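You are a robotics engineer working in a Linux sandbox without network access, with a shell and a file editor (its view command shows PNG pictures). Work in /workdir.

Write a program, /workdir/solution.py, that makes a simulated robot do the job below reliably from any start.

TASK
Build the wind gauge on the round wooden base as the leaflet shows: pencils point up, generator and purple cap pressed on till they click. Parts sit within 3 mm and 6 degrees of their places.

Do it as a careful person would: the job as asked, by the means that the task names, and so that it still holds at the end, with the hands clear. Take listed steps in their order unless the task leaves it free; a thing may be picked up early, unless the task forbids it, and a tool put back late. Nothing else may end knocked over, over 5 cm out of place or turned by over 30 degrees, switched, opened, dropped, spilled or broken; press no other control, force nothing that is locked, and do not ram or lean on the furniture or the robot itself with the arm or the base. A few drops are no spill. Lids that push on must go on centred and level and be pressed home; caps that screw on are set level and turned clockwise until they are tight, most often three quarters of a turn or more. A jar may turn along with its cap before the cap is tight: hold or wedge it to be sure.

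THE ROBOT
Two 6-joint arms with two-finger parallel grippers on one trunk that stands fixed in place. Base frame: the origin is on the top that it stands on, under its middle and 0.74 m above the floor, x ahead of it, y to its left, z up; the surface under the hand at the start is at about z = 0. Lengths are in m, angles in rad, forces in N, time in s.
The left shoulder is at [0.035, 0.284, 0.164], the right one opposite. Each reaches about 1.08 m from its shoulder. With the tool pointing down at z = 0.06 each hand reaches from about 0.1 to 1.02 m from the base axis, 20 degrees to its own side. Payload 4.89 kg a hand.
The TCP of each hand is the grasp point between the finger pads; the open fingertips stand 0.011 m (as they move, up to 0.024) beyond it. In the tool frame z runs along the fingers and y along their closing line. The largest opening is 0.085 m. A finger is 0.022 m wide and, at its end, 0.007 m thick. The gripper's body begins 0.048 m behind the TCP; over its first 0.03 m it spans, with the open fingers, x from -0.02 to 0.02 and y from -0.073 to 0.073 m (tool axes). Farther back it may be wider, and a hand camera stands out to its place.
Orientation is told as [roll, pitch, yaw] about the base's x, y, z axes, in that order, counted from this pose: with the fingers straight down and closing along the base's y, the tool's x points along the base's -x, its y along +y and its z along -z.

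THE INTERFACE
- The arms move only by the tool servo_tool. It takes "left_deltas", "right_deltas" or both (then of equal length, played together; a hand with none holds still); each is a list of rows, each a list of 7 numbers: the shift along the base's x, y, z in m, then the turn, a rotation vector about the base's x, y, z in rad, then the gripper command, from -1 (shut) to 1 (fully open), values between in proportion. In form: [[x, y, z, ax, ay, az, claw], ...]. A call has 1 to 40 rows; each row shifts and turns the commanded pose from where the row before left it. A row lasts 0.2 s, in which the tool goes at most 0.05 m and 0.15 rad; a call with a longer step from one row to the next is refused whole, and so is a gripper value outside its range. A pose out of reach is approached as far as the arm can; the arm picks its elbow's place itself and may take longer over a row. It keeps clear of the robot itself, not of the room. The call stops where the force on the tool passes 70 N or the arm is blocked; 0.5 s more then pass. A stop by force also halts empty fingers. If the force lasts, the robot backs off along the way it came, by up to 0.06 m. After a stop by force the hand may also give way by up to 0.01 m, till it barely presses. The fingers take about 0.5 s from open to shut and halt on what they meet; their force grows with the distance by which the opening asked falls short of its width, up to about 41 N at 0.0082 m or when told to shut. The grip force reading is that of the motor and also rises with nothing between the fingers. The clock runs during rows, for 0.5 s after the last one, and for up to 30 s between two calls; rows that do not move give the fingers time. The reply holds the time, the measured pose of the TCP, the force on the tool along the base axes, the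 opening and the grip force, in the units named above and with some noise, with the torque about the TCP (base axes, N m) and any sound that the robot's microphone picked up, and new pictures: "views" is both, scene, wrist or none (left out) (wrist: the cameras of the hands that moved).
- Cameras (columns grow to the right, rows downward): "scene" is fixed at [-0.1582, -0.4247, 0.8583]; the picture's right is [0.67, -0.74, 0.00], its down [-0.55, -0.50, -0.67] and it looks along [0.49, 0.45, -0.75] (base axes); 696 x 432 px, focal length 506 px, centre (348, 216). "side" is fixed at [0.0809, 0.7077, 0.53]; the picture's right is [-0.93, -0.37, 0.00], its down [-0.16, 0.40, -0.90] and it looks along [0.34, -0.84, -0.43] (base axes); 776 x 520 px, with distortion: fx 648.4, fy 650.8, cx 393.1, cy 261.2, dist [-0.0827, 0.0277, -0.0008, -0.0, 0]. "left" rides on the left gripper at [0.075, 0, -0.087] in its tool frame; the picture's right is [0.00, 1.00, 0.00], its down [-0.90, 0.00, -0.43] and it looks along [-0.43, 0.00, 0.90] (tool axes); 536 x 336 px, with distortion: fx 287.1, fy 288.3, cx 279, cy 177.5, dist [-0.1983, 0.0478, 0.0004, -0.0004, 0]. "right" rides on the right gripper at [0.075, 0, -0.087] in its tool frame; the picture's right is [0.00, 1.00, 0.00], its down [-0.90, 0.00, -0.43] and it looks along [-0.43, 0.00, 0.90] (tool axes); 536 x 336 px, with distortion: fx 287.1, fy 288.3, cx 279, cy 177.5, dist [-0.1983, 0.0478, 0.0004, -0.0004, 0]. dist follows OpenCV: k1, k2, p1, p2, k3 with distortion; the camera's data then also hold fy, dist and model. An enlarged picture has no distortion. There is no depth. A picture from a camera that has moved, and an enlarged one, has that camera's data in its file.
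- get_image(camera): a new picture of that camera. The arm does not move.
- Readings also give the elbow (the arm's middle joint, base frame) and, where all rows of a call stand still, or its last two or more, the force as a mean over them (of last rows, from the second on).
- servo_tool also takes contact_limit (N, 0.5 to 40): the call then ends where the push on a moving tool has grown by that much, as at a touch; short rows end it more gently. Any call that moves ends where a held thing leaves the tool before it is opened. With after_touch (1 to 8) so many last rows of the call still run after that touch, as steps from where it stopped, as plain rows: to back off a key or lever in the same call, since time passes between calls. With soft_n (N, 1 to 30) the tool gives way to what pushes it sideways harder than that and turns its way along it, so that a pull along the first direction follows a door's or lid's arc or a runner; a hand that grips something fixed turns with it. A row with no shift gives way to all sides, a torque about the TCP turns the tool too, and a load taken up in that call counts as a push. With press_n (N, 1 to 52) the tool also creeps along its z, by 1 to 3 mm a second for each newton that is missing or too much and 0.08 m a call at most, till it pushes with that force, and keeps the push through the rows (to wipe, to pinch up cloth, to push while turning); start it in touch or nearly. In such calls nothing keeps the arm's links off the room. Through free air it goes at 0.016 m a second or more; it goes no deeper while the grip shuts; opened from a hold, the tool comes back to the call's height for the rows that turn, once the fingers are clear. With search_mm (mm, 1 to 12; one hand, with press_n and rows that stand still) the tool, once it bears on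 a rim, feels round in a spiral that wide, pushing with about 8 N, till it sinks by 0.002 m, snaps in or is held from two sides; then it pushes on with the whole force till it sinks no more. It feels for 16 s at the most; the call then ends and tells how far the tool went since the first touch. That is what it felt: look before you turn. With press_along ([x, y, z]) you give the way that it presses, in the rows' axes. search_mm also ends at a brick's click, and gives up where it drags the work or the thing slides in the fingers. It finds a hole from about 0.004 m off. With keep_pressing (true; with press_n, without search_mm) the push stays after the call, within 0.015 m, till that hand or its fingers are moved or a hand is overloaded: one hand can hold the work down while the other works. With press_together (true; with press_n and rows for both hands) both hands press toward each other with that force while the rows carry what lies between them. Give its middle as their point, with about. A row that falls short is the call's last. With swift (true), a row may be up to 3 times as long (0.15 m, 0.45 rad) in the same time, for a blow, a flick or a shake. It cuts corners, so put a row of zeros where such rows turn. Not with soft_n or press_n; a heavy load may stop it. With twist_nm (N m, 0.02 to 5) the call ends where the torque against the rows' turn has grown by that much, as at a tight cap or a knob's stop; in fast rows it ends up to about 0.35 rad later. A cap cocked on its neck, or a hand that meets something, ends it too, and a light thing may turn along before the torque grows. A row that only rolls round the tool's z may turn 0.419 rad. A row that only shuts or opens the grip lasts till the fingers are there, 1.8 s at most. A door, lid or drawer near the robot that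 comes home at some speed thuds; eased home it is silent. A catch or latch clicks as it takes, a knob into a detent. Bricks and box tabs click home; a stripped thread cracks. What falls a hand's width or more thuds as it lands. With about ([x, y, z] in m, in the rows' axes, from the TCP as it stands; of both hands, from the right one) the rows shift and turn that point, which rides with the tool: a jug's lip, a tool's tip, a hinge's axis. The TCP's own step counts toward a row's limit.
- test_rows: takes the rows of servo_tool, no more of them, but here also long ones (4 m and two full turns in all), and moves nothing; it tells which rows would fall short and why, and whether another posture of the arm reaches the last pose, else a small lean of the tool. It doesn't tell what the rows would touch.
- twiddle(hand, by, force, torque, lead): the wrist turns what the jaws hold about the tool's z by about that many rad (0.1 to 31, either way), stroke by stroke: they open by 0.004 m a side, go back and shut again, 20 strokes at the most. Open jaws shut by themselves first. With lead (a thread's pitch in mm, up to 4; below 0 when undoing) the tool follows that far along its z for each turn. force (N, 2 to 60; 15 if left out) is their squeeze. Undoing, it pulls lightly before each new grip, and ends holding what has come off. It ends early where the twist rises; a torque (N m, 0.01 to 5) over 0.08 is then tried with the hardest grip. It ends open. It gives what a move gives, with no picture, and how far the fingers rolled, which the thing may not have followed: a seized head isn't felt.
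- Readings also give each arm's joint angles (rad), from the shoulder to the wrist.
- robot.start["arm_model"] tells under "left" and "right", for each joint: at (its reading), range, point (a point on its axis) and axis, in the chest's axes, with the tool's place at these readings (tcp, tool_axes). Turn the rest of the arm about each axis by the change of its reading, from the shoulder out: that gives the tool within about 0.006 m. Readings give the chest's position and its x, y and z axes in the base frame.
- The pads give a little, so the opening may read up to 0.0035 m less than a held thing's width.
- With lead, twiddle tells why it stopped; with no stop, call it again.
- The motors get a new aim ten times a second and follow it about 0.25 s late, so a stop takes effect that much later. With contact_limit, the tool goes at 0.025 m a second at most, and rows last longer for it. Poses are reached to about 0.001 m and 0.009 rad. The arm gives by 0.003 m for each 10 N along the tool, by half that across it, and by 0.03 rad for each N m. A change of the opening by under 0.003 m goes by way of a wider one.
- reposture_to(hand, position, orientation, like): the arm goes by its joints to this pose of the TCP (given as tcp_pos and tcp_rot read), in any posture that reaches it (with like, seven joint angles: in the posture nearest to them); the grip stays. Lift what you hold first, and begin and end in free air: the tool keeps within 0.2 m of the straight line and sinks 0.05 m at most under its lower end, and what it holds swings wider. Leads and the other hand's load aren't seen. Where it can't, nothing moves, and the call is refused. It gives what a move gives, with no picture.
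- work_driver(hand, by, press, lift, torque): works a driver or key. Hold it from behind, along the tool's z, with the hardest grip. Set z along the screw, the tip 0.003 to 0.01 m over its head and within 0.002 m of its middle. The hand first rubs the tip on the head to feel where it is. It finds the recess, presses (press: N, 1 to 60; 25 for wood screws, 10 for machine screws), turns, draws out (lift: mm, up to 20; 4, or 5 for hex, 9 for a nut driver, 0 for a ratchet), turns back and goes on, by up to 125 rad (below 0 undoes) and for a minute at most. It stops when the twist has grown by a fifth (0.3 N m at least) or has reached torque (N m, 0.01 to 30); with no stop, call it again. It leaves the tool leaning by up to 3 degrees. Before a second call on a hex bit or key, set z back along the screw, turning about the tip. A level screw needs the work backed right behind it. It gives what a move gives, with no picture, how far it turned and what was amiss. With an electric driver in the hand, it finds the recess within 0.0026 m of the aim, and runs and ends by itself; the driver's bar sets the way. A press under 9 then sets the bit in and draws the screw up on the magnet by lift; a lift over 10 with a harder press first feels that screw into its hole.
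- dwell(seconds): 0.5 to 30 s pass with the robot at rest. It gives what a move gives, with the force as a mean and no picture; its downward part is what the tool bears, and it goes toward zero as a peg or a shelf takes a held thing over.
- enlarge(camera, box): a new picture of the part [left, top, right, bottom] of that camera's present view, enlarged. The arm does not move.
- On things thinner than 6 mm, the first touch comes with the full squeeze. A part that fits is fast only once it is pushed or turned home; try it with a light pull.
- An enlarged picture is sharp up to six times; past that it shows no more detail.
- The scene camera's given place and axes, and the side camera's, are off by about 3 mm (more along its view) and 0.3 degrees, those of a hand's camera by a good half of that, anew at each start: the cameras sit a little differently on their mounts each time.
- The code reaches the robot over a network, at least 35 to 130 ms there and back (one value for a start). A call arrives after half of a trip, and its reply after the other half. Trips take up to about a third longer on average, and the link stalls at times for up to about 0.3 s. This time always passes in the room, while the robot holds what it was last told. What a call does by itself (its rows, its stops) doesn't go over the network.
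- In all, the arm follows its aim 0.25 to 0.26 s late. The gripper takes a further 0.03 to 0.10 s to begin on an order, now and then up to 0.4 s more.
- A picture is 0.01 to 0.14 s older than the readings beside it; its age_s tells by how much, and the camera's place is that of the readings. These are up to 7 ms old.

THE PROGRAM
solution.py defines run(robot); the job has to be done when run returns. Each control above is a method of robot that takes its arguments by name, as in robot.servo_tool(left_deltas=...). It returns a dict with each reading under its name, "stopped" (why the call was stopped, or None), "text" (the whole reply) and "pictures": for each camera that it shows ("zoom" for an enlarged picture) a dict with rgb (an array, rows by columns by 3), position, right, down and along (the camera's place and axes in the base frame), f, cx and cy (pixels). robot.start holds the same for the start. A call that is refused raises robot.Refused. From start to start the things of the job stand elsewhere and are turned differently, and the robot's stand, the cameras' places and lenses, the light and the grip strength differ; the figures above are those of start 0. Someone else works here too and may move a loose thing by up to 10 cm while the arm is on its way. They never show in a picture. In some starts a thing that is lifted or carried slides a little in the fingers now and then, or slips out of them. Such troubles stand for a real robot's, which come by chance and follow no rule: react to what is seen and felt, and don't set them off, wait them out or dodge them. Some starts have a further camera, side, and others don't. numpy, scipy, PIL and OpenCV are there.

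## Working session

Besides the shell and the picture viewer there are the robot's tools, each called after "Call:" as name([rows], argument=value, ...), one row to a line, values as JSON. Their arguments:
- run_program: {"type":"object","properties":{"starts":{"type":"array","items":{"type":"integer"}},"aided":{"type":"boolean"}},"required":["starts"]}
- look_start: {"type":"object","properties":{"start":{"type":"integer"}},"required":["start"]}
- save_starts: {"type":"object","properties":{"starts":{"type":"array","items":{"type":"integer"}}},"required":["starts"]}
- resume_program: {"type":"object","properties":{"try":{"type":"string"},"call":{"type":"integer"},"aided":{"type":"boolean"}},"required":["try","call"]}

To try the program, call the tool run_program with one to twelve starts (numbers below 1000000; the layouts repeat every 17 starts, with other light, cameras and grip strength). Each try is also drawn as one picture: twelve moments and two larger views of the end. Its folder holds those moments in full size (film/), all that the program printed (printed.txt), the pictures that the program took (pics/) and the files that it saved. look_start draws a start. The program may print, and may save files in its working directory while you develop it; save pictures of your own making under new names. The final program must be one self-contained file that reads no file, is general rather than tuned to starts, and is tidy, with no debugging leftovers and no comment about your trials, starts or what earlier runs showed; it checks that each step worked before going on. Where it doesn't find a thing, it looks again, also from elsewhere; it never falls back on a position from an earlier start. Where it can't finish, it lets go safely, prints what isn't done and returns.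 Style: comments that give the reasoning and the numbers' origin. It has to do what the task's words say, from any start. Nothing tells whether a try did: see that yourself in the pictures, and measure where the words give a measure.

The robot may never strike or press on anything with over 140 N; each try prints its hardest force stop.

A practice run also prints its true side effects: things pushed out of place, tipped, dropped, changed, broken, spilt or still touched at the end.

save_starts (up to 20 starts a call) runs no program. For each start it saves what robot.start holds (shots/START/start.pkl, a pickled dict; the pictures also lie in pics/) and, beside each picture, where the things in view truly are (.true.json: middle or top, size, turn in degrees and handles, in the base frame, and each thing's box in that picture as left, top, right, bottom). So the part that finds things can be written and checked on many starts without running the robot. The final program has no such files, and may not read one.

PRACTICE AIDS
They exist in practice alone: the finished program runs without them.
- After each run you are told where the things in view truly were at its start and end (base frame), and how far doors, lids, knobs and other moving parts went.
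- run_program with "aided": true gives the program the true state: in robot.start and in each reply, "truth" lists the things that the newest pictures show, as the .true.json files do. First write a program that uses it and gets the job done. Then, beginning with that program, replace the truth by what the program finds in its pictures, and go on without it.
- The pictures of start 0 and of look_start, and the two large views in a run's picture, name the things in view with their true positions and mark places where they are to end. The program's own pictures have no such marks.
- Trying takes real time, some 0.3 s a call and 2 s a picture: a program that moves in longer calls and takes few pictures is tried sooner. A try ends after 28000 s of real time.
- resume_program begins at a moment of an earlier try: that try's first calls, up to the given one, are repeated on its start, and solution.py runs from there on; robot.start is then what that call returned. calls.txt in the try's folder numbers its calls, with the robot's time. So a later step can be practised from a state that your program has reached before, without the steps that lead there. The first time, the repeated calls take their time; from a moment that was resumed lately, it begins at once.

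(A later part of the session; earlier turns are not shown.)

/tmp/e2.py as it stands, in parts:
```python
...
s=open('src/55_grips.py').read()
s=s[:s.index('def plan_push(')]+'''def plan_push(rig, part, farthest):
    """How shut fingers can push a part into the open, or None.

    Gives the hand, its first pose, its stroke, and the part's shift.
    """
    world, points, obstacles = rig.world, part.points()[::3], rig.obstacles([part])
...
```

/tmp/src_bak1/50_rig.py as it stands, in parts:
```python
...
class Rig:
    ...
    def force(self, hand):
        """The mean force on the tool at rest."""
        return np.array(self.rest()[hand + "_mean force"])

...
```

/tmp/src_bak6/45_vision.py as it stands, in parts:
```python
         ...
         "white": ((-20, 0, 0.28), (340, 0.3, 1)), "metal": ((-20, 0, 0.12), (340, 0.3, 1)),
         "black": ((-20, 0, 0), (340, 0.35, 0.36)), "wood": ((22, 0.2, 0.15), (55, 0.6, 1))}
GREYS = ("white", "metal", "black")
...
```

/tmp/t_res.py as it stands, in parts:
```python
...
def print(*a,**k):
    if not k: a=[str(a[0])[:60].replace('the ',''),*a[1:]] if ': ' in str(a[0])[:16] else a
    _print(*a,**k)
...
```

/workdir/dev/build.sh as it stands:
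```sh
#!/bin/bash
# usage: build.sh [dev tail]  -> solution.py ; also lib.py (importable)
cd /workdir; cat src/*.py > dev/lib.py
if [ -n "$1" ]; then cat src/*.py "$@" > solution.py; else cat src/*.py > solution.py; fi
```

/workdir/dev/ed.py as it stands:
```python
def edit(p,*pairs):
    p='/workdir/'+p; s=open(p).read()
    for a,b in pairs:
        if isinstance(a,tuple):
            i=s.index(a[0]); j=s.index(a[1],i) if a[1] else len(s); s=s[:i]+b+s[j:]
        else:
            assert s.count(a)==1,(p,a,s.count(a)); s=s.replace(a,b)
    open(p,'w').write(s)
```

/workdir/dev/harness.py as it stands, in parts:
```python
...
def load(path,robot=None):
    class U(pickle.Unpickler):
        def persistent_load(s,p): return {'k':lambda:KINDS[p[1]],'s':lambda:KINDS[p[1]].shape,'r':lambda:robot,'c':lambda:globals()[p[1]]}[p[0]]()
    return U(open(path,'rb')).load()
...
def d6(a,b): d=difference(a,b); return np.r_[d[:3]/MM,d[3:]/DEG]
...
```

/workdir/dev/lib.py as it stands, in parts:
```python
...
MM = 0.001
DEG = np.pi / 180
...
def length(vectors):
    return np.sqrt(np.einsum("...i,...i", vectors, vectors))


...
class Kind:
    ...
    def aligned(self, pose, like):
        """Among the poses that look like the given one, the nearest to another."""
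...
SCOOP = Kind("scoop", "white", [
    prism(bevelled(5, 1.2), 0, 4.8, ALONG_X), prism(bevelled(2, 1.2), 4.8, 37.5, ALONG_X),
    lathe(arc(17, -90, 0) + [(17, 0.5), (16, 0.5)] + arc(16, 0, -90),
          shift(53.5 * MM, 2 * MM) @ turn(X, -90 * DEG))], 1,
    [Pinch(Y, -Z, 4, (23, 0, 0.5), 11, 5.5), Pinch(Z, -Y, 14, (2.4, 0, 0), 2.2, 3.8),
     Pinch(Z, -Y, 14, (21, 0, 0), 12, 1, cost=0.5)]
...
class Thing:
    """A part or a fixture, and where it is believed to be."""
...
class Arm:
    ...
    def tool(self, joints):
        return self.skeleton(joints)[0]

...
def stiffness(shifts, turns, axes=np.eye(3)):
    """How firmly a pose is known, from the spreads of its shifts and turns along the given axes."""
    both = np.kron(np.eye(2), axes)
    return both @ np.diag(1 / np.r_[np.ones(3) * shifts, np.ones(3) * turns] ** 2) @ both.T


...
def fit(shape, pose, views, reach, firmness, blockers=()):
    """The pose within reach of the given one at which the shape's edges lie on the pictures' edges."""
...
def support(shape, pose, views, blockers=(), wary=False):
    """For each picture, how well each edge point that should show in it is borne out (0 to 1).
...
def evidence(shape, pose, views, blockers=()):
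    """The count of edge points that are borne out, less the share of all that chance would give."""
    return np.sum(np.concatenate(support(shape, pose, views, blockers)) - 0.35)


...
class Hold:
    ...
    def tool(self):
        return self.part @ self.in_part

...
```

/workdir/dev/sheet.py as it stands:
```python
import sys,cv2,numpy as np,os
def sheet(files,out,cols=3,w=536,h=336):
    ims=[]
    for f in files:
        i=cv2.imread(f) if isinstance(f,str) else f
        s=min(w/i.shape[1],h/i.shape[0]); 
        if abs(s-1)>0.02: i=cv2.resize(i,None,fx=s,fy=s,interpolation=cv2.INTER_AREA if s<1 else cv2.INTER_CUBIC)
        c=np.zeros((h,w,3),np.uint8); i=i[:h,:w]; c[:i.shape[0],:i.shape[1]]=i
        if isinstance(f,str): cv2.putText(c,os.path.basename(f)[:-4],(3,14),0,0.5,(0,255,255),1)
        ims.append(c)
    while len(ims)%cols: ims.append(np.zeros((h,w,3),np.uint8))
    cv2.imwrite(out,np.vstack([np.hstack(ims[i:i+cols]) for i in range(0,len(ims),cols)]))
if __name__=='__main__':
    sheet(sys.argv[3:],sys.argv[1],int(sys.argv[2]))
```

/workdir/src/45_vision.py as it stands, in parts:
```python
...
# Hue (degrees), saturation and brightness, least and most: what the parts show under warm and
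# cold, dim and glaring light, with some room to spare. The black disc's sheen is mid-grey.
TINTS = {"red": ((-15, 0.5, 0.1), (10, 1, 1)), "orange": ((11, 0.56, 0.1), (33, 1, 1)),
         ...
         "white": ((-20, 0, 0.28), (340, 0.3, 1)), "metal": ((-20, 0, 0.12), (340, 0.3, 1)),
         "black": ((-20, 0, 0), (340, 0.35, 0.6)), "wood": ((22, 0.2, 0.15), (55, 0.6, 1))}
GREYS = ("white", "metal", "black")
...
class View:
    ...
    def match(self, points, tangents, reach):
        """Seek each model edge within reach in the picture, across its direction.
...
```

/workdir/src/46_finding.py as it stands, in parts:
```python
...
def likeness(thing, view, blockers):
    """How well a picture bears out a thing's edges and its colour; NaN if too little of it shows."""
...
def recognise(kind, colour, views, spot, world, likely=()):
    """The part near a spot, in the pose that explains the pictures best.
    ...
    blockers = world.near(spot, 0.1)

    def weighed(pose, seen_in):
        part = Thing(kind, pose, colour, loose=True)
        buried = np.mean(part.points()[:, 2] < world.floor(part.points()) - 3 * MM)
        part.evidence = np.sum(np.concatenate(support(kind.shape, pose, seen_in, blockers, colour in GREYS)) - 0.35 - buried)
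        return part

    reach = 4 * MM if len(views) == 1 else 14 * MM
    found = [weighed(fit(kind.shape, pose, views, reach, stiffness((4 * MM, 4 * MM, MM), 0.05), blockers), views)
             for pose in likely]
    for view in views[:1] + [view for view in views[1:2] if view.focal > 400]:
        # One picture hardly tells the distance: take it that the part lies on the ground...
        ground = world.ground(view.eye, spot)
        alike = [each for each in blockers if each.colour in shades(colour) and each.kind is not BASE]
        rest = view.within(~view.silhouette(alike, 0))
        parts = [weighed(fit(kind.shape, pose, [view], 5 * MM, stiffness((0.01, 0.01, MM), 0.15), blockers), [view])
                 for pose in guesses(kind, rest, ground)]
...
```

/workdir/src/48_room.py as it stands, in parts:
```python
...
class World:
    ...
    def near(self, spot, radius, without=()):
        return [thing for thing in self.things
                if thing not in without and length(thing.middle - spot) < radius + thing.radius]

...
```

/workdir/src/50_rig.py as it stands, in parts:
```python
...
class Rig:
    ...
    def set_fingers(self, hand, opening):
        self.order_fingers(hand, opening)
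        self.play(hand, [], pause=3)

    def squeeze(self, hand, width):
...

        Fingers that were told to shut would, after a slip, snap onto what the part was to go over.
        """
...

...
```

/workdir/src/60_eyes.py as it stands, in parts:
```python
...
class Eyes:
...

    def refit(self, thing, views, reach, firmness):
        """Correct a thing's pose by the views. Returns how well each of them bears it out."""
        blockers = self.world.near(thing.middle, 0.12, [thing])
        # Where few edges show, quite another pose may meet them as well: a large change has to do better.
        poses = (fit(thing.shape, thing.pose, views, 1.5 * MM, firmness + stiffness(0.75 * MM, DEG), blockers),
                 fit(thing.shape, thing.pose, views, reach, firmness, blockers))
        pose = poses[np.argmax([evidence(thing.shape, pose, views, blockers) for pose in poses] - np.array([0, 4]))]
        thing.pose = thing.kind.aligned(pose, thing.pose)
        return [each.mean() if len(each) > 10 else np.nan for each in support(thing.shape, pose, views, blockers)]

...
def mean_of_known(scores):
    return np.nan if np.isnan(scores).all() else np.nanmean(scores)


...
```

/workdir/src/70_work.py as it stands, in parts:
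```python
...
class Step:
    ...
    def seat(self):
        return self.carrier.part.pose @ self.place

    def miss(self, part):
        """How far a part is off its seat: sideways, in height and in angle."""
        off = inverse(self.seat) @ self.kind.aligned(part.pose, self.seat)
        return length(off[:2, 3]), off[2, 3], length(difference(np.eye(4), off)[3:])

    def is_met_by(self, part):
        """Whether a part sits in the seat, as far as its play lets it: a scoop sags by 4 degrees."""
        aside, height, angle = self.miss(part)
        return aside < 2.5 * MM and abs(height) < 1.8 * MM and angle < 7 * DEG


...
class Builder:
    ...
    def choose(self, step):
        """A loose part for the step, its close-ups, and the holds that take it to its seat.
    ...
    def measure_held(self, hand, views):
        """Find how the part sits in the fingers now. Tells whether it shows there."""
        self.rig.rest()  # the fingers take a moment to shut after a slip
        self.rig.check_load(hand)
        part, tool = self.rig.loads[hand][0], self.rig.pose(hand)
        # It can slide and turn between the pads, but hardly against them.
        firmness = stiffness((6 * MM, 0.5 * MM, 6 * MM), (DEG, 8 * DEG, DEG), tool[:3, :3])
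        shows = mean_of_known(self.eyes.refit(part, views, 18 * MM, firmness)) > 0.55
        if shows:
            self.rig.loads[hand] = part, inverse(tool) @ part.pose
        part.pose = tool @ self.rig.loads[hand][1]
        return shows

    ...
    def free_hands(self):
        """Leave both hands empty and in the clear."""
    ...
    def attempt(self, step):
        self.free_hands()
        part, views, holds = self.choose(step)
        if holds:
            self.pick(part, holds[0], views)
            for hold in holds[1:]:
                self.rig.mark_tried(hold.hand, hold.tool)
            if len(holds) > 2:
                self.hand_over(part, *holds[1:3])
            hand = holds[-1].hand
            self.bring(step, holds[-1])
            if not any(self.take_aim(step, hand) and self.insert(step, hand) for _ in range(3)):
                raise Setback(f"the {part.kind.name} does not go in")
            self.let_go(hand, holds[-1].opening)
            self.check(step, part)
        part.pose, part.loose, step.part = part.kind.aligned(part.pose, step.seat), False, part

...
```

```bash
cd /workdir
cat > /tmp/e1.py <<'E'
from ed import edit
edit('src/45_vision.py',('"black": ((-20, 0, 0), (340, 0.35, 0.36))','"black": ((-20, 0, 0), (340, 0.35, 0.6))'),
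 ('# cold, dim and glaring light, with some room to spare.','# cold, dim and glaring light, with some room to spare. The black disc\'s sheen is mid-grey.'))
edit('src/50_rig.py',('''        """Close on a part of that width, with 20 to 35 N.
''','''        """Close on a part of that width; from 16 mm on, that is with the full force.
'''),('self.set_fingers(hand, max(width - 7 * MM, width / 2) if width > 6 * MM else 0)','self.set_fingers(hand, width / 2 if width > 6 * MM else 0)'))
E
dev/py /tmp/e1.py; dev/build.sh; cat src/48_room.py
python - <<'E'
import re,glob,numpy as np,collections
D=collections.defaultdict(list)
for f in glob.glob('/workdir/runs/0[23][80]_start*/log.txt'):
    if '/020_' in f: continue
    st=''
    for l in open(f):
        if l.startswith(' > '): st=l[3:].strip()
        m=re.match(r'\s+(fit\d+_\d+)_(\w+) moved\[(.*?)\].*sc\[(.*?)\]',l)
        if m and st in('take_aim','insert','hand_over'):
            if st=='take_aim' and prev==st+'1': continue
            sc=np.array(m[4].split(),float)
            if not np.isnan(sc).all(): D[m[2],st].append((round(float(np.nanmean(sc)),2),f[-19:-8],m[1]))
            prev=st+'1'
        elif l.startswith(' > '): prev=''
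for k,v in sorted(D.items()):
    a=np.array([x[0] for x in v]); print(k,len(a),np.percentile(a,[0,5,25,50]).round(2),[x for x in sorted(v) if x[0]<.66][:5])
E
```

```text
# --------------------------------------------------------------------------------------------
# The room

MAT_TOP = 0.012


def block(x0, x1, y0, y1, z0, z1):
    """A box along the axes, as the pose of its middle and its half sizes."""
    return (shift((x0 + x1) / 2, (y0 + y1) / 2, (z0 + z1) / 2),
            np.array([x1 - x0, y1 - y0, z1 - z0]) / 2)


# The robot's camera mast, in the base frame; measured in the fixed cameras' pictures.
MAST = [block(-0.08, 0.08, -0.045, 0.045, 0, 0.12), block(-0.22, -0.08, -0.08, 0.08, 0.74, 0.92),
        (shift(-0.08, 0, 0.44) @ turn(Y, -13 * DEG), np.array([0.025, 0.025, 0.36]))]

# The mat and the furniture, from the foot of the tower; measured likewise.
MAT = block(-0.14, 0.15, -0.333, 0.327, 0, MAT_TOP)
FURNITURE = [block(0.055, 0.5, -1, 1, 0.645, 0.9),          # shelf with its lamp
             block(0.07, 0.5, -0.76, -0.69, 0.59, 0.7),     # its brackets
             block(0.07, 0.5, 0.69, 0.74, 0.59, 0.7),
             block(0.4, 0.6, -1, 1, -1, 1),                 # back wall
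             block(-1, 1, -1, -0.745, -1, 1),               # side wall
             block(-0.145, 0.205, -0.74, -0.465, 0, 0.09),  # bin
             block(-0.155, 0.07, 0.347, 0.74, 0, 0.03),     # tray
             block(-0.13, 0.05, 0.42, 0.72, 0, 0.06),       # the cloths in it
             block(0.17, 0.4, 0.45, 0.74, 0, 0.08),         # goggles
             block(0.2, 0.4, -0.74, -0.55, 0, 0.025)]       # calculator

# The leaflet is an A3 sheet that leans back by 30 degrees, here from the bench under its lower
# edge. From the sheet's middle, the box that holds it and its prop, with 3 to 4 mm to spare.
SHEET = shift(z=0.006) @ turn(Y, 30 * DEG) @ shift(z=0.1485), np.array([0, 0.21, 0.1485])
LEAFLET = shift(0.08), SHEET[1] + (0.083, 0.004, 0.004)

# Until they have been measured: where the leaflet may stand, and where parts may be.
ANY_LEAFLET = shift(0.15) @ SHEET[0] @ LEAFLET[0], LEAFLET[1] + (0, 0.13, 0.01)
ANY_PARTS = [block(-0.15, 0.2, -0.37, 0.37, 0, 0.076), block(-0.075, 0.055, 0.105, 0.125, 0, 0.1)]


class Boxes:
    """Obstacles as boxes."""

    def __init__(self, boxes):
        self.unplace = np.array([inverse(pose) for pose, _ in boxes])
        self.halves = np.array([half for _, half in boxes])

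    def offsets(self, points):
        """The points as seen from each box."""
        return (np.reshape(points, (-1, 3)) @ self.unplace[:, :3, :3].reshape(-1, 3).T
                ).reshape(*np.shape(points)[:-1], len(self.halves), 3) + self.unplace[:, :3, 3]

    def distance(self, points):
        return box_distance(self.offsets(points), self.halves).min(-1)

    def free_share(self, starts, ends):
        """What share of each straight way lies before the first box."""
        offsets = self.offsets(starts)
        enter, leave = box_crossing(offsets, self.offsets(ends) - offsets, self.halves)
        return np.where(enter < leave, enter, 1).min(-1, initial=1)


class World:
    """What is known of the bench."""

    def __init__(self):
        self.things = []
        self.foot = None     # of the tower, on the bench
        self.leaflet = ANY_LEAFLET
        self.unseen = ANY_PARTS
        self.last_seen = {}  # for each colour, where a part of it went missing

    def furnish(self, base):
        """Enter the tower's base and the fixtures, which are fixed on the mat round it."""
        self.foot = base.pose[:3, 3] * (1, 1, 0)
        places = [(kind, x, y) for kind, y in ((HOLDER, 0.115), (PEG, 0.17)) for x in (-0.065, -0.01, 0.045)]
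        places += [(STAND, -0.008, -0.112 - 0.058 * i) for i in range(4)]
        self.things = [base, Thing(STOPS, base.pose)] + [
            Thing(kind, shift(*self.foot) @ shift(x, y, MAT_TOP)) for kind, x, y in places]
        # Until a look shows otherwise, each holder counts as having its pencil.
        self.things += [Thing(PENCIL, thing.pose, loose=True) for thing in self.things if thing.kind is HOLDER]

    def loose(self, colour=None):
        return [thing for thing in self.things if thing.loose and colour in (None, thing.colour)]

    def forget(self, part):
        self.things.remove(part)
        self.last_seen[part.colour] = part.middle

    def shortage(self, colour):
        """How many of the kit's parts of a colour are not accounted for."""
        return KIT[colour][1] - sum(thing.colour == colour for thing in self.things)

    def near(self, spot, radius, without=()):
        return [thing for thing in self.things
                if thing not in without and length(thing.middle - spot) < radius + thing.radius]

    def mat(self):
        return shift(*self.foot) @ MAT[0], MAT[1]

    def furniture(self):
        return MAST + [(shift(*self.foot) @ pose, half) for pose, half in (*FURNITURE, self.leaflet)]

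    def boxes(self, without=()):
        return (self.furniture() + [(shift(*self.foot) @ pose, half) for pose, half in self.unseen]
                + [thing.box() for thing in self.things if thing not in without])

    def work_area(self):
        """Spots all over the mat and the free bench round it."""
        spots = self.foot + np.mgrid[-0.24:0.21:0.03, -0.375:0.39:0.03, :1].reshape(3, -1).T
        spots[:, 2] = self.heights(spots)
        return spots[spots[:, 2] <= MAT_TOP + MM]

    def free_spots(self):
        """The spots on the mat that have room round them."""
        spots = self.work_area()
        return spots[(Boxes(self.boxes()).distance(spots + 0.01 * Z) > 0.025) & (self.off_mat(spots) < -0.04)]

    def heights(self, spots):
        """The height of the bench, or of the mat or the low furniture on it, under the spots."""
        ground = np.reshape(spots, (-1, 3)) * (1, 1, 0)
        boxes = Boxes([*self.furniture(), (self.mat()[0], MAT[1] + (2 * MM, 2 * MM, 0))])
        return 0.4 * (1 - boxes.free_share(ground + 0.4 * Z, ground))

    def floor(self, spots):
        """The height of the mat or the bench alone under the spots."""
        return MAT_TOP * (self.off_mat(spots) < 0)

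    def ground(self, eye, spot):
        """Where the line of sight through a spot meets the floor, or else the tower."""
        points = np.linspace(eye, eye + (spot - eye) * (self.floor(spot) - eye[2]) / (spot - eye)[2], 300)
        hits = np.arange(300) == 299
        for thing in self.things:
            if not thing.loose and length((thing.pose[:3, 3] - self.foot)[:2]) < 0.05:
                hits |= thing.shape.holds(carry(inverse(thing.pose), points))
        return points[np.argmax(hits)]

    def off_mat(self, spots):
        return box_distance((spots - self.foot - MAT[0][:3, 3])[..., :2], MAT[1][:2])

    def meeting_spots(self):
        """Places where a part may change hands: low over the mat, so that a slip does no harm."""
        spots = self.foot + np.array([(x, y, 0.13) for x in (-0.06, 0.0, 0.06)
                                      for y in (-0.26, -0.2, -0.14, 0.14, 0.2, 0.26)])
        return spots[np.argsort(np.abs(spots[:, 1]))[:12]]

    def points_near(self, spot, without=()):
        """Points on all that a hand at the spot might touch; they lie closest under the fingers."""
        ground = np.concatenate([
            np.mgrid[-reach:reach:step, -reach:reach:step, :1].reshape(3, -1).T
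            for reach, step in ((0.05, 1.5 * MM), (0.2, 6 * MM))]) + spot
        ground[:, 2] = self.heights(ground)
        points = np.concatenate([ground] + [thing.points() for thing in self.near(spot, 0.2, without)])
        # Hands come from above, so the highest points matter most: keep one for each cell.
        points = points[np.argsort(-points[:, 2])]
        cells = np.round(points / (1.5 * MM, 1.5 * MM, 4 * MM)).astype(int) @ (1 << 40, 1 << 20, 1)
        return points[np.unique(cells, return_index=True)[1]]


('cap', 'insert') 22 [0.86 0.86 0.9  0.92] []
('cap', 'take_aim') 21 [0.79 0.82 0.88 0.9 ] []
('deck', 'insert') 23 [0.71 0.75 0.78 0.8 ] []
('deck', 'take_aim') 23 [0.71 0.73 0.78 0.8 ] []
('disc', 'insert') 21 [0.78 0.8  0.82 0.84] []
('disc', 'take_aim') 21 [0.79 0.83 0.84 0.86] []
('generator', 'take_aim') 23 [0.59 0.63 0.69 0.72] [(0.59, '030_start64', 'fit417_123'), (0.63, '028_start43', 'fit468_131')]
('hub', 'insert') 23 [0.73 0.73 0.78 0.81] []
('hub', 'take_aim') 23 [0.67 0.69 0.8  0.82] []
('pencil', 'hand_over') 6 [0.62 0.65 0.74 0.79] [(0.62, '028_start43', 'fit152_74')]
('pencil', 'insert') 124 [0.34 0.69 0.84 0.88] [(0.34, '028_start47', 'fit199_96'), (0.63, '028_start47', 'fit543_176')]
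('pencil', 'take_aim') 97 [0.46 0.71 0.83 0.86] [(0.46, '028_start47', 'fit1117_325'), (0.48, '028_start47', 'fit1111_324'), (0.49, '028_start47', 'fit1123_326')]
('scoop', 'hand_over') 61 [0.3  0.7  0.74 0.79] [(0.3, '030_start54', 'fit479_132')]
('scoop', 'insert') 133 [0.58 0.68 0.76 0.8 ] [(0.58, '030_start51', 'fit1163_257'), (0.58, '030_start64', 'fit612_175'), (0.6, '030_start51', 'fit1697_352'), (0.62, '030_start51', 'fit1147_254'), (0.62, '030_start54', 'fit583_147')]
('scoop', 'take_aim') 140 [0.37 0.6  0.74 0.78] [(0.37, '030_start51', 'fit745_188'), (0.4, '030_start51', 'fit751_189'), (0.41, '030_start51', 'fit739_187'), (0.52, '028_start38', 'fit559_159'), (0.53, '030_start54', 'fit658_162')]
('sleeve', 'insert') 69 [0.69 0.7  0.77 0.8 ] []
('sleeve', 'take_aim') 69 [0.74 0.79 0.82 0.85] []
```

```bash
cd /workdir && cat > dev/e_roll.py <<'E'
from ld import *
tags='030_start64/fit603_173 030_start64/fit612_175 030_start54/fit479_132 030_start54/fit655_161 030_start51/fit603_149 028_start38/fit559_159 030_start51/fit739_187 030_start54/fit583_147'.split()
imgs=[]
for t in tags[int(sys.argv[1])::2]:
    kind,p0,p1,views,a,k,bl=load(f'/workdir/runs/{t}_scoop.pkl')
    sh=kind.shape
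    def rep(n,p,t0): print('   ',n,round(evidence(sh,p,views,bl)),np.array([e.mean() for e in support(sh,p,views,bl)]),d6(p0,p),round(time.time()-t0,1),flush=True)
    print(t); rep('old',p1,time.time())
    for name,start,reach,sp in (('p0 18',p0,18,8),('p1 18',p1,18,8),('p1 10',p1,10,8),('p1 5',p1,5,8)):
        t0=time.time(); p=fit(sh,start,views,reach*MM,stiffness(6*MM,sp*DEG),bl); rep(name,p,t0)
    t0=time.time(); p=fit(sh,p,views,5*MM,stiffness(6*MM,sp*DEG),bl); rep('again',p,t0)
E
(dev/py dev/e_roll.py 0 > /tmp/b0.txt 2>&1 & dev/py dev/e_roll.py 1 > /tmp/b1.txt 2>&1; wait); cat /tmp/b0.txt /tmp/b1.txt
```

```text
030_start64/fit603_173
    old 127 [0.59 0.62] [ 0.41 -3.48 -2.01 -4.06 -1.83  5.  ] 0.0
    p0 18 217 [0.61 0.88] [ 0.28 -2.02 -2.33  7.75 -2.01  4.62] 0.6
    p1 18 130 [0.58 0.65] [ 0.51 -3.68 -2.03 -4.44 -1.92  5.91] 0.5
    p1 10 130 [0.58 0.65] [ 0.51 -3.68 -2.03 -4.44 -1.92  5.91] 0.6
    p1 5 130 [0.58 0.65] [ 0.51 -3.68 -2.03 -4.44 -1.92  5.91] 0.2
    again 129 [0.58 0.65] [ 0.66 -3.7  -2.02 -4.2  -1.89  6.02] 0.2
030_start54/fit479_132
    old -20 [0.28 0.31] [-1.94 -1.04  2.17  1.45 -3.36  3.77] 0.1
    p0 18 169 [0.72 0.78] [  1.39  -0.71   0.19  -4.31 -27.07  -9.96] 0.6
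    p1 18 170 [0.72 0.78] [  1.35  -0.71   0.16  -4.34 -27.1  -10.07] 0.5
    p1 10 172 [0.73 0.78] [  1.34  -0.69   0.16  -4.32 -27.08 -10.07] 0.6
    p1 5 41 [0.43 0.48] [ -0.4   -0.79   1.03  -1.39 -15.53  -3.43] 0.2
    again 171 [0.73 0.78] [  1.33  -0.69   0.14  -4.32 -27.1  -10.11] 0.2
030_start51/fit603_149
    old 234 [0.62 0.9 ] [-1.1  -1.23 -3.77  3.14 -3.54  1.11] 0.1
    p0 18 240 [0.64 0.9 ] [-1.07 -1.13 -4.05  3.61 -3.98  1.  ] 0.6
    p1 18 240 [0.64 0.9 ] [-1.08 -1.14 -4.07  3.51 -3.99  1.02] 0.6
    p1 10 240 [0.64 0.9 ] [-1.08 -1.14 -4.07  3.51 -3.99  1.02] 0.6
    p1 5 240 [0.64 0.9 ] [-1.08 -1.14 -4.07  3.51 -3.99  1.02] 0.3
    again 239 [0.64 0.9 ] [-1.08 -1.12 -4.07  3.63 -3.99  0.99] 0.3
030_start51/fit739_187
    old 41 [0.54 0.27] [-1.14 -5.57 -3.14 -0.25 -1.34  2.18] 0.0
    p0 18 44 [0.53 0.3 ] [-1.55 -5.52 -3.36  1.16 -2.54  2.72] 0.6
    p1 18 45 [0.54 0.29] [-1.1  -5.75 -3.33 -0.23 -1.57  2.38] 0.5
    p1 10 45 [0.54 0.29] [-1.1  -5.75 -3.33 -0.23 -1.57  2.38] 0.5
    p1 5 45 [0.54 0.29] [-1.1  -5.75 -3.33 -0.23 -1.57  2.38] 0.2
    again 45 [0.54 0.29] [-1.08 -5.84 -3.37 -0.08 -1.61  2.5 ] 0.2
030_start64/fit612_175
    old 106 [0.59 0.58] [ 0.09  0.58  0.7   0.91  0.62 -0.84] 0.0
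    p0 18 192 [0.65 0.86] [ 0.22  1.89  0.44 12.27 -0.27 -0.85] 0.6
    p1 18 104 [0.59 0.57] [ 0.13  0.49  0.78  0.2   0.76 -0.73] 0.6
    p1 10 104 [0.59 0.57] [ 0.13  0.49  0.78  0.2   0.76 -0.73] 0.6
    p1 5 104 [0.59 0.57] [ 0.13  0.49  0.78  0.2   0.76 -0.73] 0.3
    again 131 [0.61 0.62] [ 0.2   1.17  0.54  7.23  0.34 -0.36] 0.3
030_start54/fit655_161
    old 22 [0.55] [ 1.16  5.92 -0.15  9.41 -0.51  6.64] 0.0
    p0 18 68 [0.87] [ 0.19 -2.85 -1.45 16.1   1.8  -2.49] 0.3
    p1 18 62 [0.89] [ 1.13 -0.64 -5.12 17.15  4.74 -1.17] 0.3
    p1 10 62 [0.89] [ 1.13 -0.64 -5.12 17.15  4.74 -1.17] 0.3
    p1 5 62 [0.89] [ 1.13 -0.64 -5.12 17.15  4.74 -1.17] 0.1
    again 67 [0.92] [ 2.16 -0.35 -5.52 18.26  4.1  -1.37] 0.1
028_start38/fit559_159
    old 79 [0.4  0.63] [-0.15 -0.62 -0.43 -1.44 -0.07  0.87] 0.1
    p0 18 196 [0.66 0.79] [ 1.15 -1.   -4.99 -6.2   1.71 -0.85] 0.6
    p1 18 196 [0.66 0.78] [ 1.15 -1.03 -4.99 -6.18  1.77 -0.86] 0.6
    p1 10 196 [0.66 0.78] [ 1.15 -1.03 -4.99 -6.18  1.77 -0.86] 0.6
    p1 5 196 [0.66 0.78] [ 1.15 -1.03 -4.99 -6.18  1.77 -0.86] 0.3
    again 197 [0.65 0.79] [ 1.15 -1.01 -5.   -6.2   1.74 -0.85] 0.3
030_start54/fit583_147
    old 103 [0.66 0.58] [-0.1   0.02  0.2   0.18  0.38  0.42] 0.0
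    p0 18 105 [0.66 0.6 ] [-0.04  0.15  0.23  1.01  0.81 -0.66] 0.5
    p1 18 103 [0.66 0.61] [-0.03  0.15  0.24  1.06  0.8  -0.61] 0.5
    p1 10 103 [0.66 0.61] [-0.03  0.15  0.24  1.06  0.8  -0.61] 0.6
    p1 5 103 [0.66 0.61] [-0.03  0.15  0.24  1.06  0.8  -0.61] 0.2
    again 101 [0.65 0.62] [-0.04  0.14  0.26  1.09  0.77 -0.48] 0.2
```

```bash
cd /workdir && cat > /tmp/e1.py <<'E'
from ed import edit
edit('src/60_eyes.py',(('    def refit(self, thing, views, reach, firmness):','        thing.pose = thing.kind.aligned(pose, thing.pose)'),
'''    def refit(self, thing, views, reach, *firmnesses):
        """Correct a thing's pose by the views. Returns how well each of them bears it out."""
        blockers = self.world.near(thing.middle, 0.12, [thing])
        # Where few edges show, quite another pose may meet them as well: a looser fit has to do better.
        fits = [(1.5 * MM, firmnesses[0] + stiffness(0.75 * MM, DEG)), *((reach, each) for each in firmnesses)]
        poses = [fit(thing.shape, thing.pose, views, *each, blockers) for each in fits]
        pose = poses[np.argmax([evidence(thing.shape, pose, views, blockers) - 4 * rank ** 2
                                for rank, pose in enumerate(poses)])]
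'''))
edit('src/70_work.py',('''        # It can slide and turn between the pads, but hardly against them.
        firmness = stiffness((6 * MM, 0.5 * MM, 6 * MM), (DEG, 8 * DEG, DEG), tool[:3, :3])
        shows = mean_of_known(self.eyes.refit(part, views, 18 * MM, firmness)) > 0.55
''','''        # It can slide and turn between the pads, but hardly against them; only a bowl rolls any way.
        firmnesses = [stiffness((6 * MM, 0.5 * MM, 6 * MM), (DEG, 8 * DEG, DEG), tool[:3, :3])]
        firmnesses += [stiffness(6 * MM, 8 * DEG)] if part.kind is SCOOP else []
        shows = mean_of_known(self.eyes.refit(part, views, 18 * MM, *firmnesses)) > 0.55
'''),('''        self.free_hands()
        part, views, holds = self.choose(step)
''','''        self.world.open_seat = Thing(step.kind, step.seat, step.colour)
        self.free_hands()
        part, views, holds = self.choose(step)
'''))
edit('src/48_room.py',('''        self.last_seen = {}  # for each colour, where a part of it went missing
''','''        self.last_seen = {}  # for each colour, where a part of it went missing
        self.open_seat = None  # the part that is due, as it will sit
'''))
edit('src/46_finding.py',('''    reach = 4 * MM if len(views) == 1 else 14 * MM
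''','''    seat = world.open_seat
    if seat and seat.colour == colour and length(seat.middle - spot) < 2 * seat.radius:
        likely = [*likely, seat.pose]  # a part that slips on its way in often drops home
    reach = 4 * MM if len(views) == 1 else 14 * MM
'''))
E
dev/py /tmp/e1.py; dev/build.sh; sed -n '/def refit/,/# The base/p' src/60_eyes.py; cat > dev/e_seat.py <<'E'
from ld import *
class R: start={}
b,_=load('/workdir/runs/030_start51/ck_577.pkl')
step=[s for s in b.steps if s.title=='scoop 2'][0]
for t in ('rec616_151','rec620_157','rec624_158','rec640_161'):
    kind,colour,views,spot,world,likely=load(f'/workdir/runs/030_start51/{t}_white.pkl')
    world.open_seat=Thing(step.kind,step.seat,step.colour)
    print('spot',spot*1000,length(world.open_seat.middle-spot),world.open_seat.radius)
    th=recognise(kind,colour,views,spot,world,likely)
    print(t,th.middle*1000,round(th.evidence),np.array([likeness(th,v,world.near(spot,.1)) for v in views]),step.is_met_by(th),np.array(step.miss(th))*(1000,1000,57.3))
E
dev/py dev/e_seat.py
```

```text
    def refit(self, thing, views, reach, *firmnesses):
        """Correct a thing's pose by the views. Returns how well each of them bears it out."""
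        blockers = self.world.near(thing.middle, 0.12, [thing])
        # Where few edges show, quite another pose may meet them as well: a looser fit has to do better.
        fits = [(1.5 * MM, firmnesses[0] + stiffness(0.75 * MM, DEG)), *((reach, each) for each in firmnesses)]
        poses = [fit(thing.shape, thing.pose, views, *each, blockers) for each in fits]
        pose = poses[np.argmax([evidence(thing.shape, pose, views, blockers) - 4 * rank ** 2
                                for rank, pose in enumerate(poses)])]
        thing.pose = thing.kind.aligned(pose, thing.pose)
        return [each.mean() if len(each) > 10 else np.nan for each in support(thing.shape, pose, views, blockers)]

    # The base
spot [318.52 -60.6   20.  ] 0.12577794328117498 0.040388636542995286
rec616_151 [380.62 -51.16 118.77] 65 [0.7] False [  8.86 -27.94  29.36]
spot [380.62 -51.16 118.77] 0.011475429227006295 0.040388636542995286
rec620_157 [376.79 -50.41 127.58] 119 [0.9] False [3.26 1.87 6.02]
spot [378.78 -49.99 117.3 ] 0.012450891159507958 0.040388636542995286
rec624_158 [376.73 -49.6  127.01] 266 [0.84 0.9 ] True [2.3  0.62 5.52]
spot [377.93 -49.86 118.21] 0.011588592177760692 0.040388636542995286
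rec640_161 [376.44 -49.9  126.81] 223 [0.89 0.82] False [2.61 0.5  5.47]
```

```bash
cd /workdir && python - <<'E'
import re,glob,numpy as np,collections
D=collections.defaultdict(list)
for f in glob.glob('/workdir/runs/0[23][380]_start*/log.txt'):
    if '/020_' in f: continue
    st='';n=0
    for l in open(f):
        if l.startswith('====='): title=l.split()[1]
        if l.startswith(' > '): st=l[3:].strip(); n=0
        m=re.match(r'\s+(fit\d+_\d+)_(\w+) moved\[(.*?)\].*sc\[(.*?)\]',l)
        if m:
            n+=1
            if (st=='take_aim' and n==2) or (st=='check' and n==1):
                sc=np.array(m[4].split(),float)
                D[m[2],title,st].append((round(float(np.nanmax(sc)),2) if not np.isnan(sc).all() else 2,f[-19:-8].replace('start',''),m[1][3:].split('_')[0]))
for k,v in sorted(D.items()):
    a=np.array([x[0] for x in v]); print(k,len(a),'nan',(a==2).sum(),np.percentile(a,[0,5,25,50]).round(2),[x for x in sorted(v) if x[0]<.55][-7:])
E
grep -v TEXT runs/030_start51/log.txt | sed -n '822,905p' | grep -v "^ > scan" | cut -c1-150 | grep -v "rec.*\(metal\|black\)"
```

```text
('base', 'deck', 'check') 35 nan 0 [0.7  0.79 0.82 0.83] []
('base', 'deck', 'take_aim') 35 nan 0 [0.79 0.81 0.85 0.87] []
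('base', 'pencil', 'check') 109 nan 0 [0.3  0.84 0.86 0.87] [(0.3, '028_47', '1892'), (0.39, '028_47', '204')]
('base', 'pencil', 'take_aim') 140 nan 0 [0.2  0.39 0.82 0.84] [(0.42, '028_47', '644'), (0.43, '028_47', '265'), (0.43, '028_47', '292'), (0.44, '028_47', '427'), (0.46, '028_47', '400'), (0.46, '028_47', '588'), (0.48, '028_47', '373')]
('deck', 'generator', 'check') 35 nan 0 [0.79 0.81 0.83 0.85] []
('deck', 'generator', 'take_aim') 35 nan 0 [0.77 0.78 0.8  0.81] []
('generator', 'cap', 'check') 26 nan 14 [0.6  0.72 0.82 2.  ] []
('generator', 'cap', 'take_aim') 26 nan 0 [0.64 0.69 0.71 0.74] []
('generator', 'disc', 'check') 26 nan 0 [0.53 0.54 0.61 0.68] [(0.53, '030_64', '867'), (0.54, '028_36', '789')]
('generator', 'disc', 'take_aim') 26 nan 0 [0.52 0.57 0.65 0.72] [(0.52, '023_22', '738')]
('generator', 'hub', 'check') 35 nan 0 [0.6  0.64 0.69 0.73] []
('generator', 'hub', 'take_aim') 35 nan 0 [0.67 0.69 0.75 0.78] []
('hub', 'scoop', 'check') 125 nan 0 [0.67 0.71 0.76 0.79] []
('hub', 'scoop', 'take_aim') 174 nan 1 [0.01 0.21 0.61 0.78] [(0.42, '030_51', '1246'), (0.42, '030_51', '871'), (0.43, '030_51', '1966'), (0.43, '030_51', '889'), (0.43, '030_51', '904'), (0.45, '030_51', '1322'), (0.5, '030_51', '1584')]
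('pencil', 'sleeve', 'check') 105 nan 0 [0.7  0.78 0.84 0.87] []
('pencil', 'sleeve', 'take_aim') 105 nan 0 [0.76 0.81 0.85 0.88] []
   #753 t1550.8 l 12r d[-255.95  123.4   -17.55] c0.04 {} -> [ 70.4 135.1 241.6] F[-0.46, 0.62, 0.1] op44.5 
   #754 t1555.8 r 22r d[-145.66  237.13  -90.51] c-0.36 {} -> [263.3 206.1 128.6] F[-0.4, 0.05, -0.11] op31.3 
   #755 t1557.8 r 22r d[ -0.16  -0.97 -81.1 ] c-0.36 {'soft_n': 30, 'contact_limit': 5} -> [263.1 206.  108.4] F[-0.7, -1.1, -1.1] op32.0 stopped in r
   #756 t1559.6 r 6r d[ 0.   0.  -0.6] c-0.36 {'press_n': 2} -> [263.3 206.  105.4] F[-0.4, 1.0, 2.2] op32.0 
   #757 t1561.4 r 6r d[ 0.   0.  -0.6] c-0.36 {'press_n': 2} -> [263.3 206.  105.4] F[-0.1, 0.0, 1.9] op32.0 
 > let_go
   #758 t1562.8 r 3r d[0. 0. 0.] c0.04 {} -> [263.5 206.  104.9] F[-0.09, 0.11, 0.39] op44.8 
   #759 t1564.7 r 6r d[31.62 18.24 26.32] c0.04 {'soft_n': 30} -> [294.9 223.8 131.7] F[1.0, -0.5, 0.8] op44.8 
 > inspect
   #760 t1572.3 r 32r d[ 156.1  -436.61  -42.51] c0.04 {} -> [ 452.3 -212.4   88.2] F[0.08, -0.17, -0.05] op44.8 
   rec762_190_white at[ 458.24 -156.05   19.44] tilt89 ev237 like[0.89] err0.5 t1.5
   rec764_191_yellow at[ 481.47 -142.89   14.6 ] tilt94 ev67 like[0.72] err156.9 t0.6
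   rec765_192_yellow at[ 484.   -215.07   26.64] tilt77 ev53 like[0.65] err208.3 t0.7
   #766 t1584.7 r 32r d[ -2.39 -55.37   3.65] c0.04 {} -> [ 448.2 -269.3   92.3] F[-0.12, -0.34, 0.2] op44.8 
   rec768_193_white at[ 457.68 -155.61   18.5 ] tilt90 ev389 like[0.71 0.87] err0.7 t6.9
 plan 8.4 2.7s
     right w34 lean6 az108 tip[51.94 -4.79  0.63] gap4 so0.04 c0.5+2.3
     right w34 lean49 az-173 tip[51.94 -4.79  0.63] gap4 so0.1 c0.5+2.3
     left w4 lean50 az169 tip[26.25  0.    3.83] gap4 so0.1 c0.6+0.8
     left w4 lean15 az1 tip[26.25  0.    3.83] gap4 so0.06 c0.6+0.8
 > pick
   #770 t1600.7 r 33r d[  5.48 134.19  -7.59] c0.04 {} -> [ 454.1 -134.7   85.7] F[-0.16, 0.1, -0.34] op44.3 
   fit772_194_scoop moved[ 0.08  0.15  0.09 -0.13 -0.06  0.  ] at[ 455.85 -190.98   17.13] tilt90.2 sc[0.78 0.74 0.83]
 > close_on
   #773 t1604.2 r 5r d[  0.38  -0.79 -10.96] c-0.01 {'soft_n': 30, 'contact_limit': 5} -> [ 454.3 -135.8   74.8] F[0.2, 0.0, -0.1] op42.5 
   #774 t1606.6 r 9r d[  2.87  -1.74 -29.87] c-0.01 {'soft_n': 30, 'contact_limit': 5} -> [ 457.2 -137.2   45.4] F[-0.7, 0.8, 0.1] op42.5 
   #775 t1608.0 r 3r d[0. 0. 0.] c-0.36 {} -> [ 457.2 -137.2   45.4] F[0.07, -0.36, -0.3] op30.8 
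   #776 t1609.6 r 5r d[ 0.  0. 12.] c-0.36 {'soft_n': 30, 'contact_limit': 5} -> [ 457.5 -137.    56.6] F[0.5, -0.7, -0.2] op30.8 
   #777 t1611.4 r 6r d[ 0.  0. 50.] c-0.36 {'soft_n': 30} -> [ 457.3 -137.1  107.1] F[-0.8, 0.2, -0.8] op30.8 
 > hand_over
   #778 t1618.0 r 27r d[-141.37  274.9    19.84] c-0.36 {} -> [316.5 137.4 128.2] F[-0.09, -0.24, -0.19] op30.8 
   #779 t1624.2 l 28r d[308.06 108.55 -43.87] c0.04 {} -> [379.4 243.7 198. ] F[0.24, 0.05, 0.06] op44.5 
   fit783_195_scoop moved[ 0.25 -0.38  0.08  0.61  1.    0.  ] at[374.91 150.73 116.91] tilt47.7 sc[0.91 0.77]
 > close_on
   #784 t1631.5 l 10r d[-16.71 -51.35 -43.17] c-0.72 {'soft_n': 30, 'contact_limit': 5} -> [362.5 192.5 154.5] F[0.0, -1.1, 0.5] op12.2 
   #785 t1633.9 l 9r d[ -7.65 -21.62 -19.17] c-0.72 {'soft_n': 30, 'contact_limit': 5} -> [354.8 171.7 136. ] F[-0.1, -0.4, -0.9] op12.2 
   #786 t1635.3 l 3r d[0. 0. 0.] c-1.00 {} -> [354.7 171.6 135.3] F[0.25, -0.23, -0.15] op3.9 
 > let_go
   #787 t1636.7 r 3r d[0. 0. 0.] c-0.01 {} -> [316.4 137.4 127. ] F[0.11, 0.17, 0.3] op42.4 
   #788 t1638.7 r 7r d[-14.81 -42.9   39.24] c-0.01 {'soft_n': 30} -> [301.7  93.6 166.1] F[0.7, -0.6, -0.5] op42.4 
 > bring
   #789 t1642.0 r 13r d[-188.67 -153.5    16.71] c0.04 {} -> [113.9 -58.1 183.1] F[-0.06, -0.3, 0.35] op44.1 
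   #790 t1649.2 l 33r d[   8.42 -216.71   92.32] c-1.00 {} -> [361.5 -45.6 228.2] F[-0.03, -0.04, 0.38] op3.9 
   #791 t1651.8 l 10r d[  1.77   1.57 -42.47] c-1.00 {'soft_n': 30, 'contact_limit': 5} -> [363.  -44.6 185.6] F[0.1, 0.4, 0.8] op3.9 
 > take_aim
   #794 t1660.6 r 29r d[ 289.24 -109.71  -27.33] c0.04 {} -> [ 401.8 -169.4  155.1] F[0.02, 0.33, -0.27] op44.1 
   fit797_196_scoop moved[ 0.06  0.27 -0.03  1.42  0.1   0.03] at[343.11 -43.95 157.68] tilt2.9 sc[0.92 0.78]
   fit797_197_hub moved[ 1.56 -0.1  -0.14 -0.37  0.95  0.01] at[336.79 -42.98 119.61] tilt1.3 sc[ nan 0.41]
 > insert
   #798 t1665.3 l 4r d[  2.78   1.51 -10.5 ] c-1.00 {'soft_n': 30, 'contact_limit': 5} -> [365.8 -43.3 175.6] F[-0.3, 0.5, -0.6] op3.9 
   #799 t1667.2 l 6r d[-0.01  0.01 -0.6 ] c-1.00 {'press_n': 4} -> [365.6 -42.6 164.8] F[-0.9, 0.3, -0.1] op3.9 
   #800 t1669.0 l 6r d[-0.01  0.01 -0.6 ] c-1.00 {'press_n': 4} -> [365.7 -42.9 155.2] F[-1.5, -0.2, 0.0] op3.9 
   #801 t1670.7 l 6r d[-0.01  0.01 -0.6 ] c-1.00 {'press_n': 4} -> [365.3 -42.3 145. ] F[1.0, -0.2, 0.3] op3.9 
   fit805_198_scoop moved[ 0.16 -0.02 -0.47 -0.96 -0.13  0.02] at[345.26 -42.49 116.97] tilt0.9 sc[0.9  0.76]
   #806 t1677.3 l 13r d[ 0.62 -0.91 47.52] c-1.00 {'soft_n': 30} -> [366.7 -43.7 193.1] F[-0.2, 0.1, 0.2] op3.9 
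 > take_aim
   #809 t1680.2 r 3r d[3.92 1.74 3.56] c0.04 {} -> [ 406.1 -167.9  159. ] F[-0.16, 0.41, -0.02] op44.1 
   fit812_199_scoop moved[-0.13  0.26  0.71  1.04  0.06 -0.14] at[346.42 -43.43 165.59] tilt1.7 sc[0.88 0.8 ]
   fit812_200_hub moved[ 1.91  1.03  0.15 -0.18 -0.37  0.03] at[338.7  -41.95 119.75] tilt1.0 sc[nan 0.4]
 > insert
   #813 t1685.3 l 6r d[  0.54   1.57 -17.73] c-1.00 {'soft_n': 30, 'contact_limit': 5} -> [367.1 -42.6 175.2] F[0.3, 0.5, -0.1] op3.9 
   #814 t1686.3 l 2r d[ 0.14  0.57 -0.08] c-1.00 {'press_n': 1} -> [366.9 -41.5 174.5] F[0.1, -1.0, 0.6] op3.9 
   #815 t1687.3 l 2r d[ 0.33 -0.52  0.12] c-1.00 {'press_n': 1} -> [367.1 -42.4 174.3] F[-0.1, -0.8, -0.4] op3.9 
   #816 t1688.3 l 2r d[ 0.13  0.39 -0.08] c-1.00 {'press_n': 1} -> [367.7 -41.1 172.8] F[-0.1, 0.2, 0.2] op3.9 
   #817 t1690.1 l 6r d[-0.    0.01 -0.6 ] c-1.00 {'press_n': 4} -> [367.7 -41.5 163.2] F[-0.3, 0.5, -0.2] op3.9 
   #818 t1692.0 l 6r d[-0.    0.01 -0.6 ] c-1.00 {'press_n': 4} -> [367.6 -40.9 153.1] F[-0.7, 0.5, -0.4] op3.9 
   fit822_201_scoop moved[ 0.16 -0.05 -0.31 -0.3   0.32 -0.07] at[347.69 -41.25 125.23] tilt1.0 sc[0.91 0.82]
   #823 t1698.0 l 11r d[ 0.26 -0.63 39.47] c-1.00 {'soft_n': 30} -> [367.9 -42.7 192.1] F[-0.2, 0.3, 0.4] op3.9 
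 > take_aim
   #826 t1701.0 r 3r d[ 1.28  1.2  -0.57] c0.04 {} -> [ 407.4 -166.2  158.8] F[0.04, 0.34, -0.14] op44.1 
   fit829_202_scoop moved[-0.31 -0.04  0.09  0.06 -0.13  0.1 ] at[347.68 -42.89 164.22] tilt1.0 sc[0.91 0.76]
   fit829_203_hub moved[ 0.1   0.17 -0.01 -0.31  0.35 -0.06] at[338.8  -41.77 119.75] tilt0.9 sc[nan 0.4]
 > insert
   #830 t1706.1 l 6r d[ -0.17   0.99 -16.62] c-1.00 {'soft_n': 30, 'contact_limit': 5} -> [367.6 -41.7 175.4] F[0.2, 1.1, -0.6] op3.9 
   #831 t1707.9 l 6r d[-0.01  0.01 -0.6 ] c-1.00 {'press_n': 4} -> [367.3 -40.9 165. ] F[1.6, 1.0, 0.3] op3.9 
   #832 t1709.7 l 6r d[-0.01  0.01 -0.6 ] c-1.00 {'press_n': 4} -> [367.7 -41.2 155.2] F[0.3, -0.1, -0.6] op3.9 
   #833 t1711.5 l 6r d[-0.01  0.01 -0.6 ] c-1.00 {'press_n': 4} -> [366.9 -41.1 145.1] F[0.3, 1.2, -0.7] op3.9 
   fit837_204_scoop moved[ 0.13  0.18 -0.89  0.03 -0.67 -0.26] at[346.81 -41.12 116.43] tilt0.8 sc[0.9  0.79]
   #838 t1718.0 l 14r d[ 0.61 -0.51 48.22] c-1.00 {'soft_n': 30} -> [366.7 -40.8 193.2] F[-0.8, -0.2, -0.4] op3.9 
  SETBACK the scoop does not go in
   #839 t1719.7 l 5r d[ 0.  0. 35.] c-1.00 {'soft_n': 30} -> [366.8 -41.3 228.5] F[0.0, -0.1, 0.7] op3.9 
 > put_down
```

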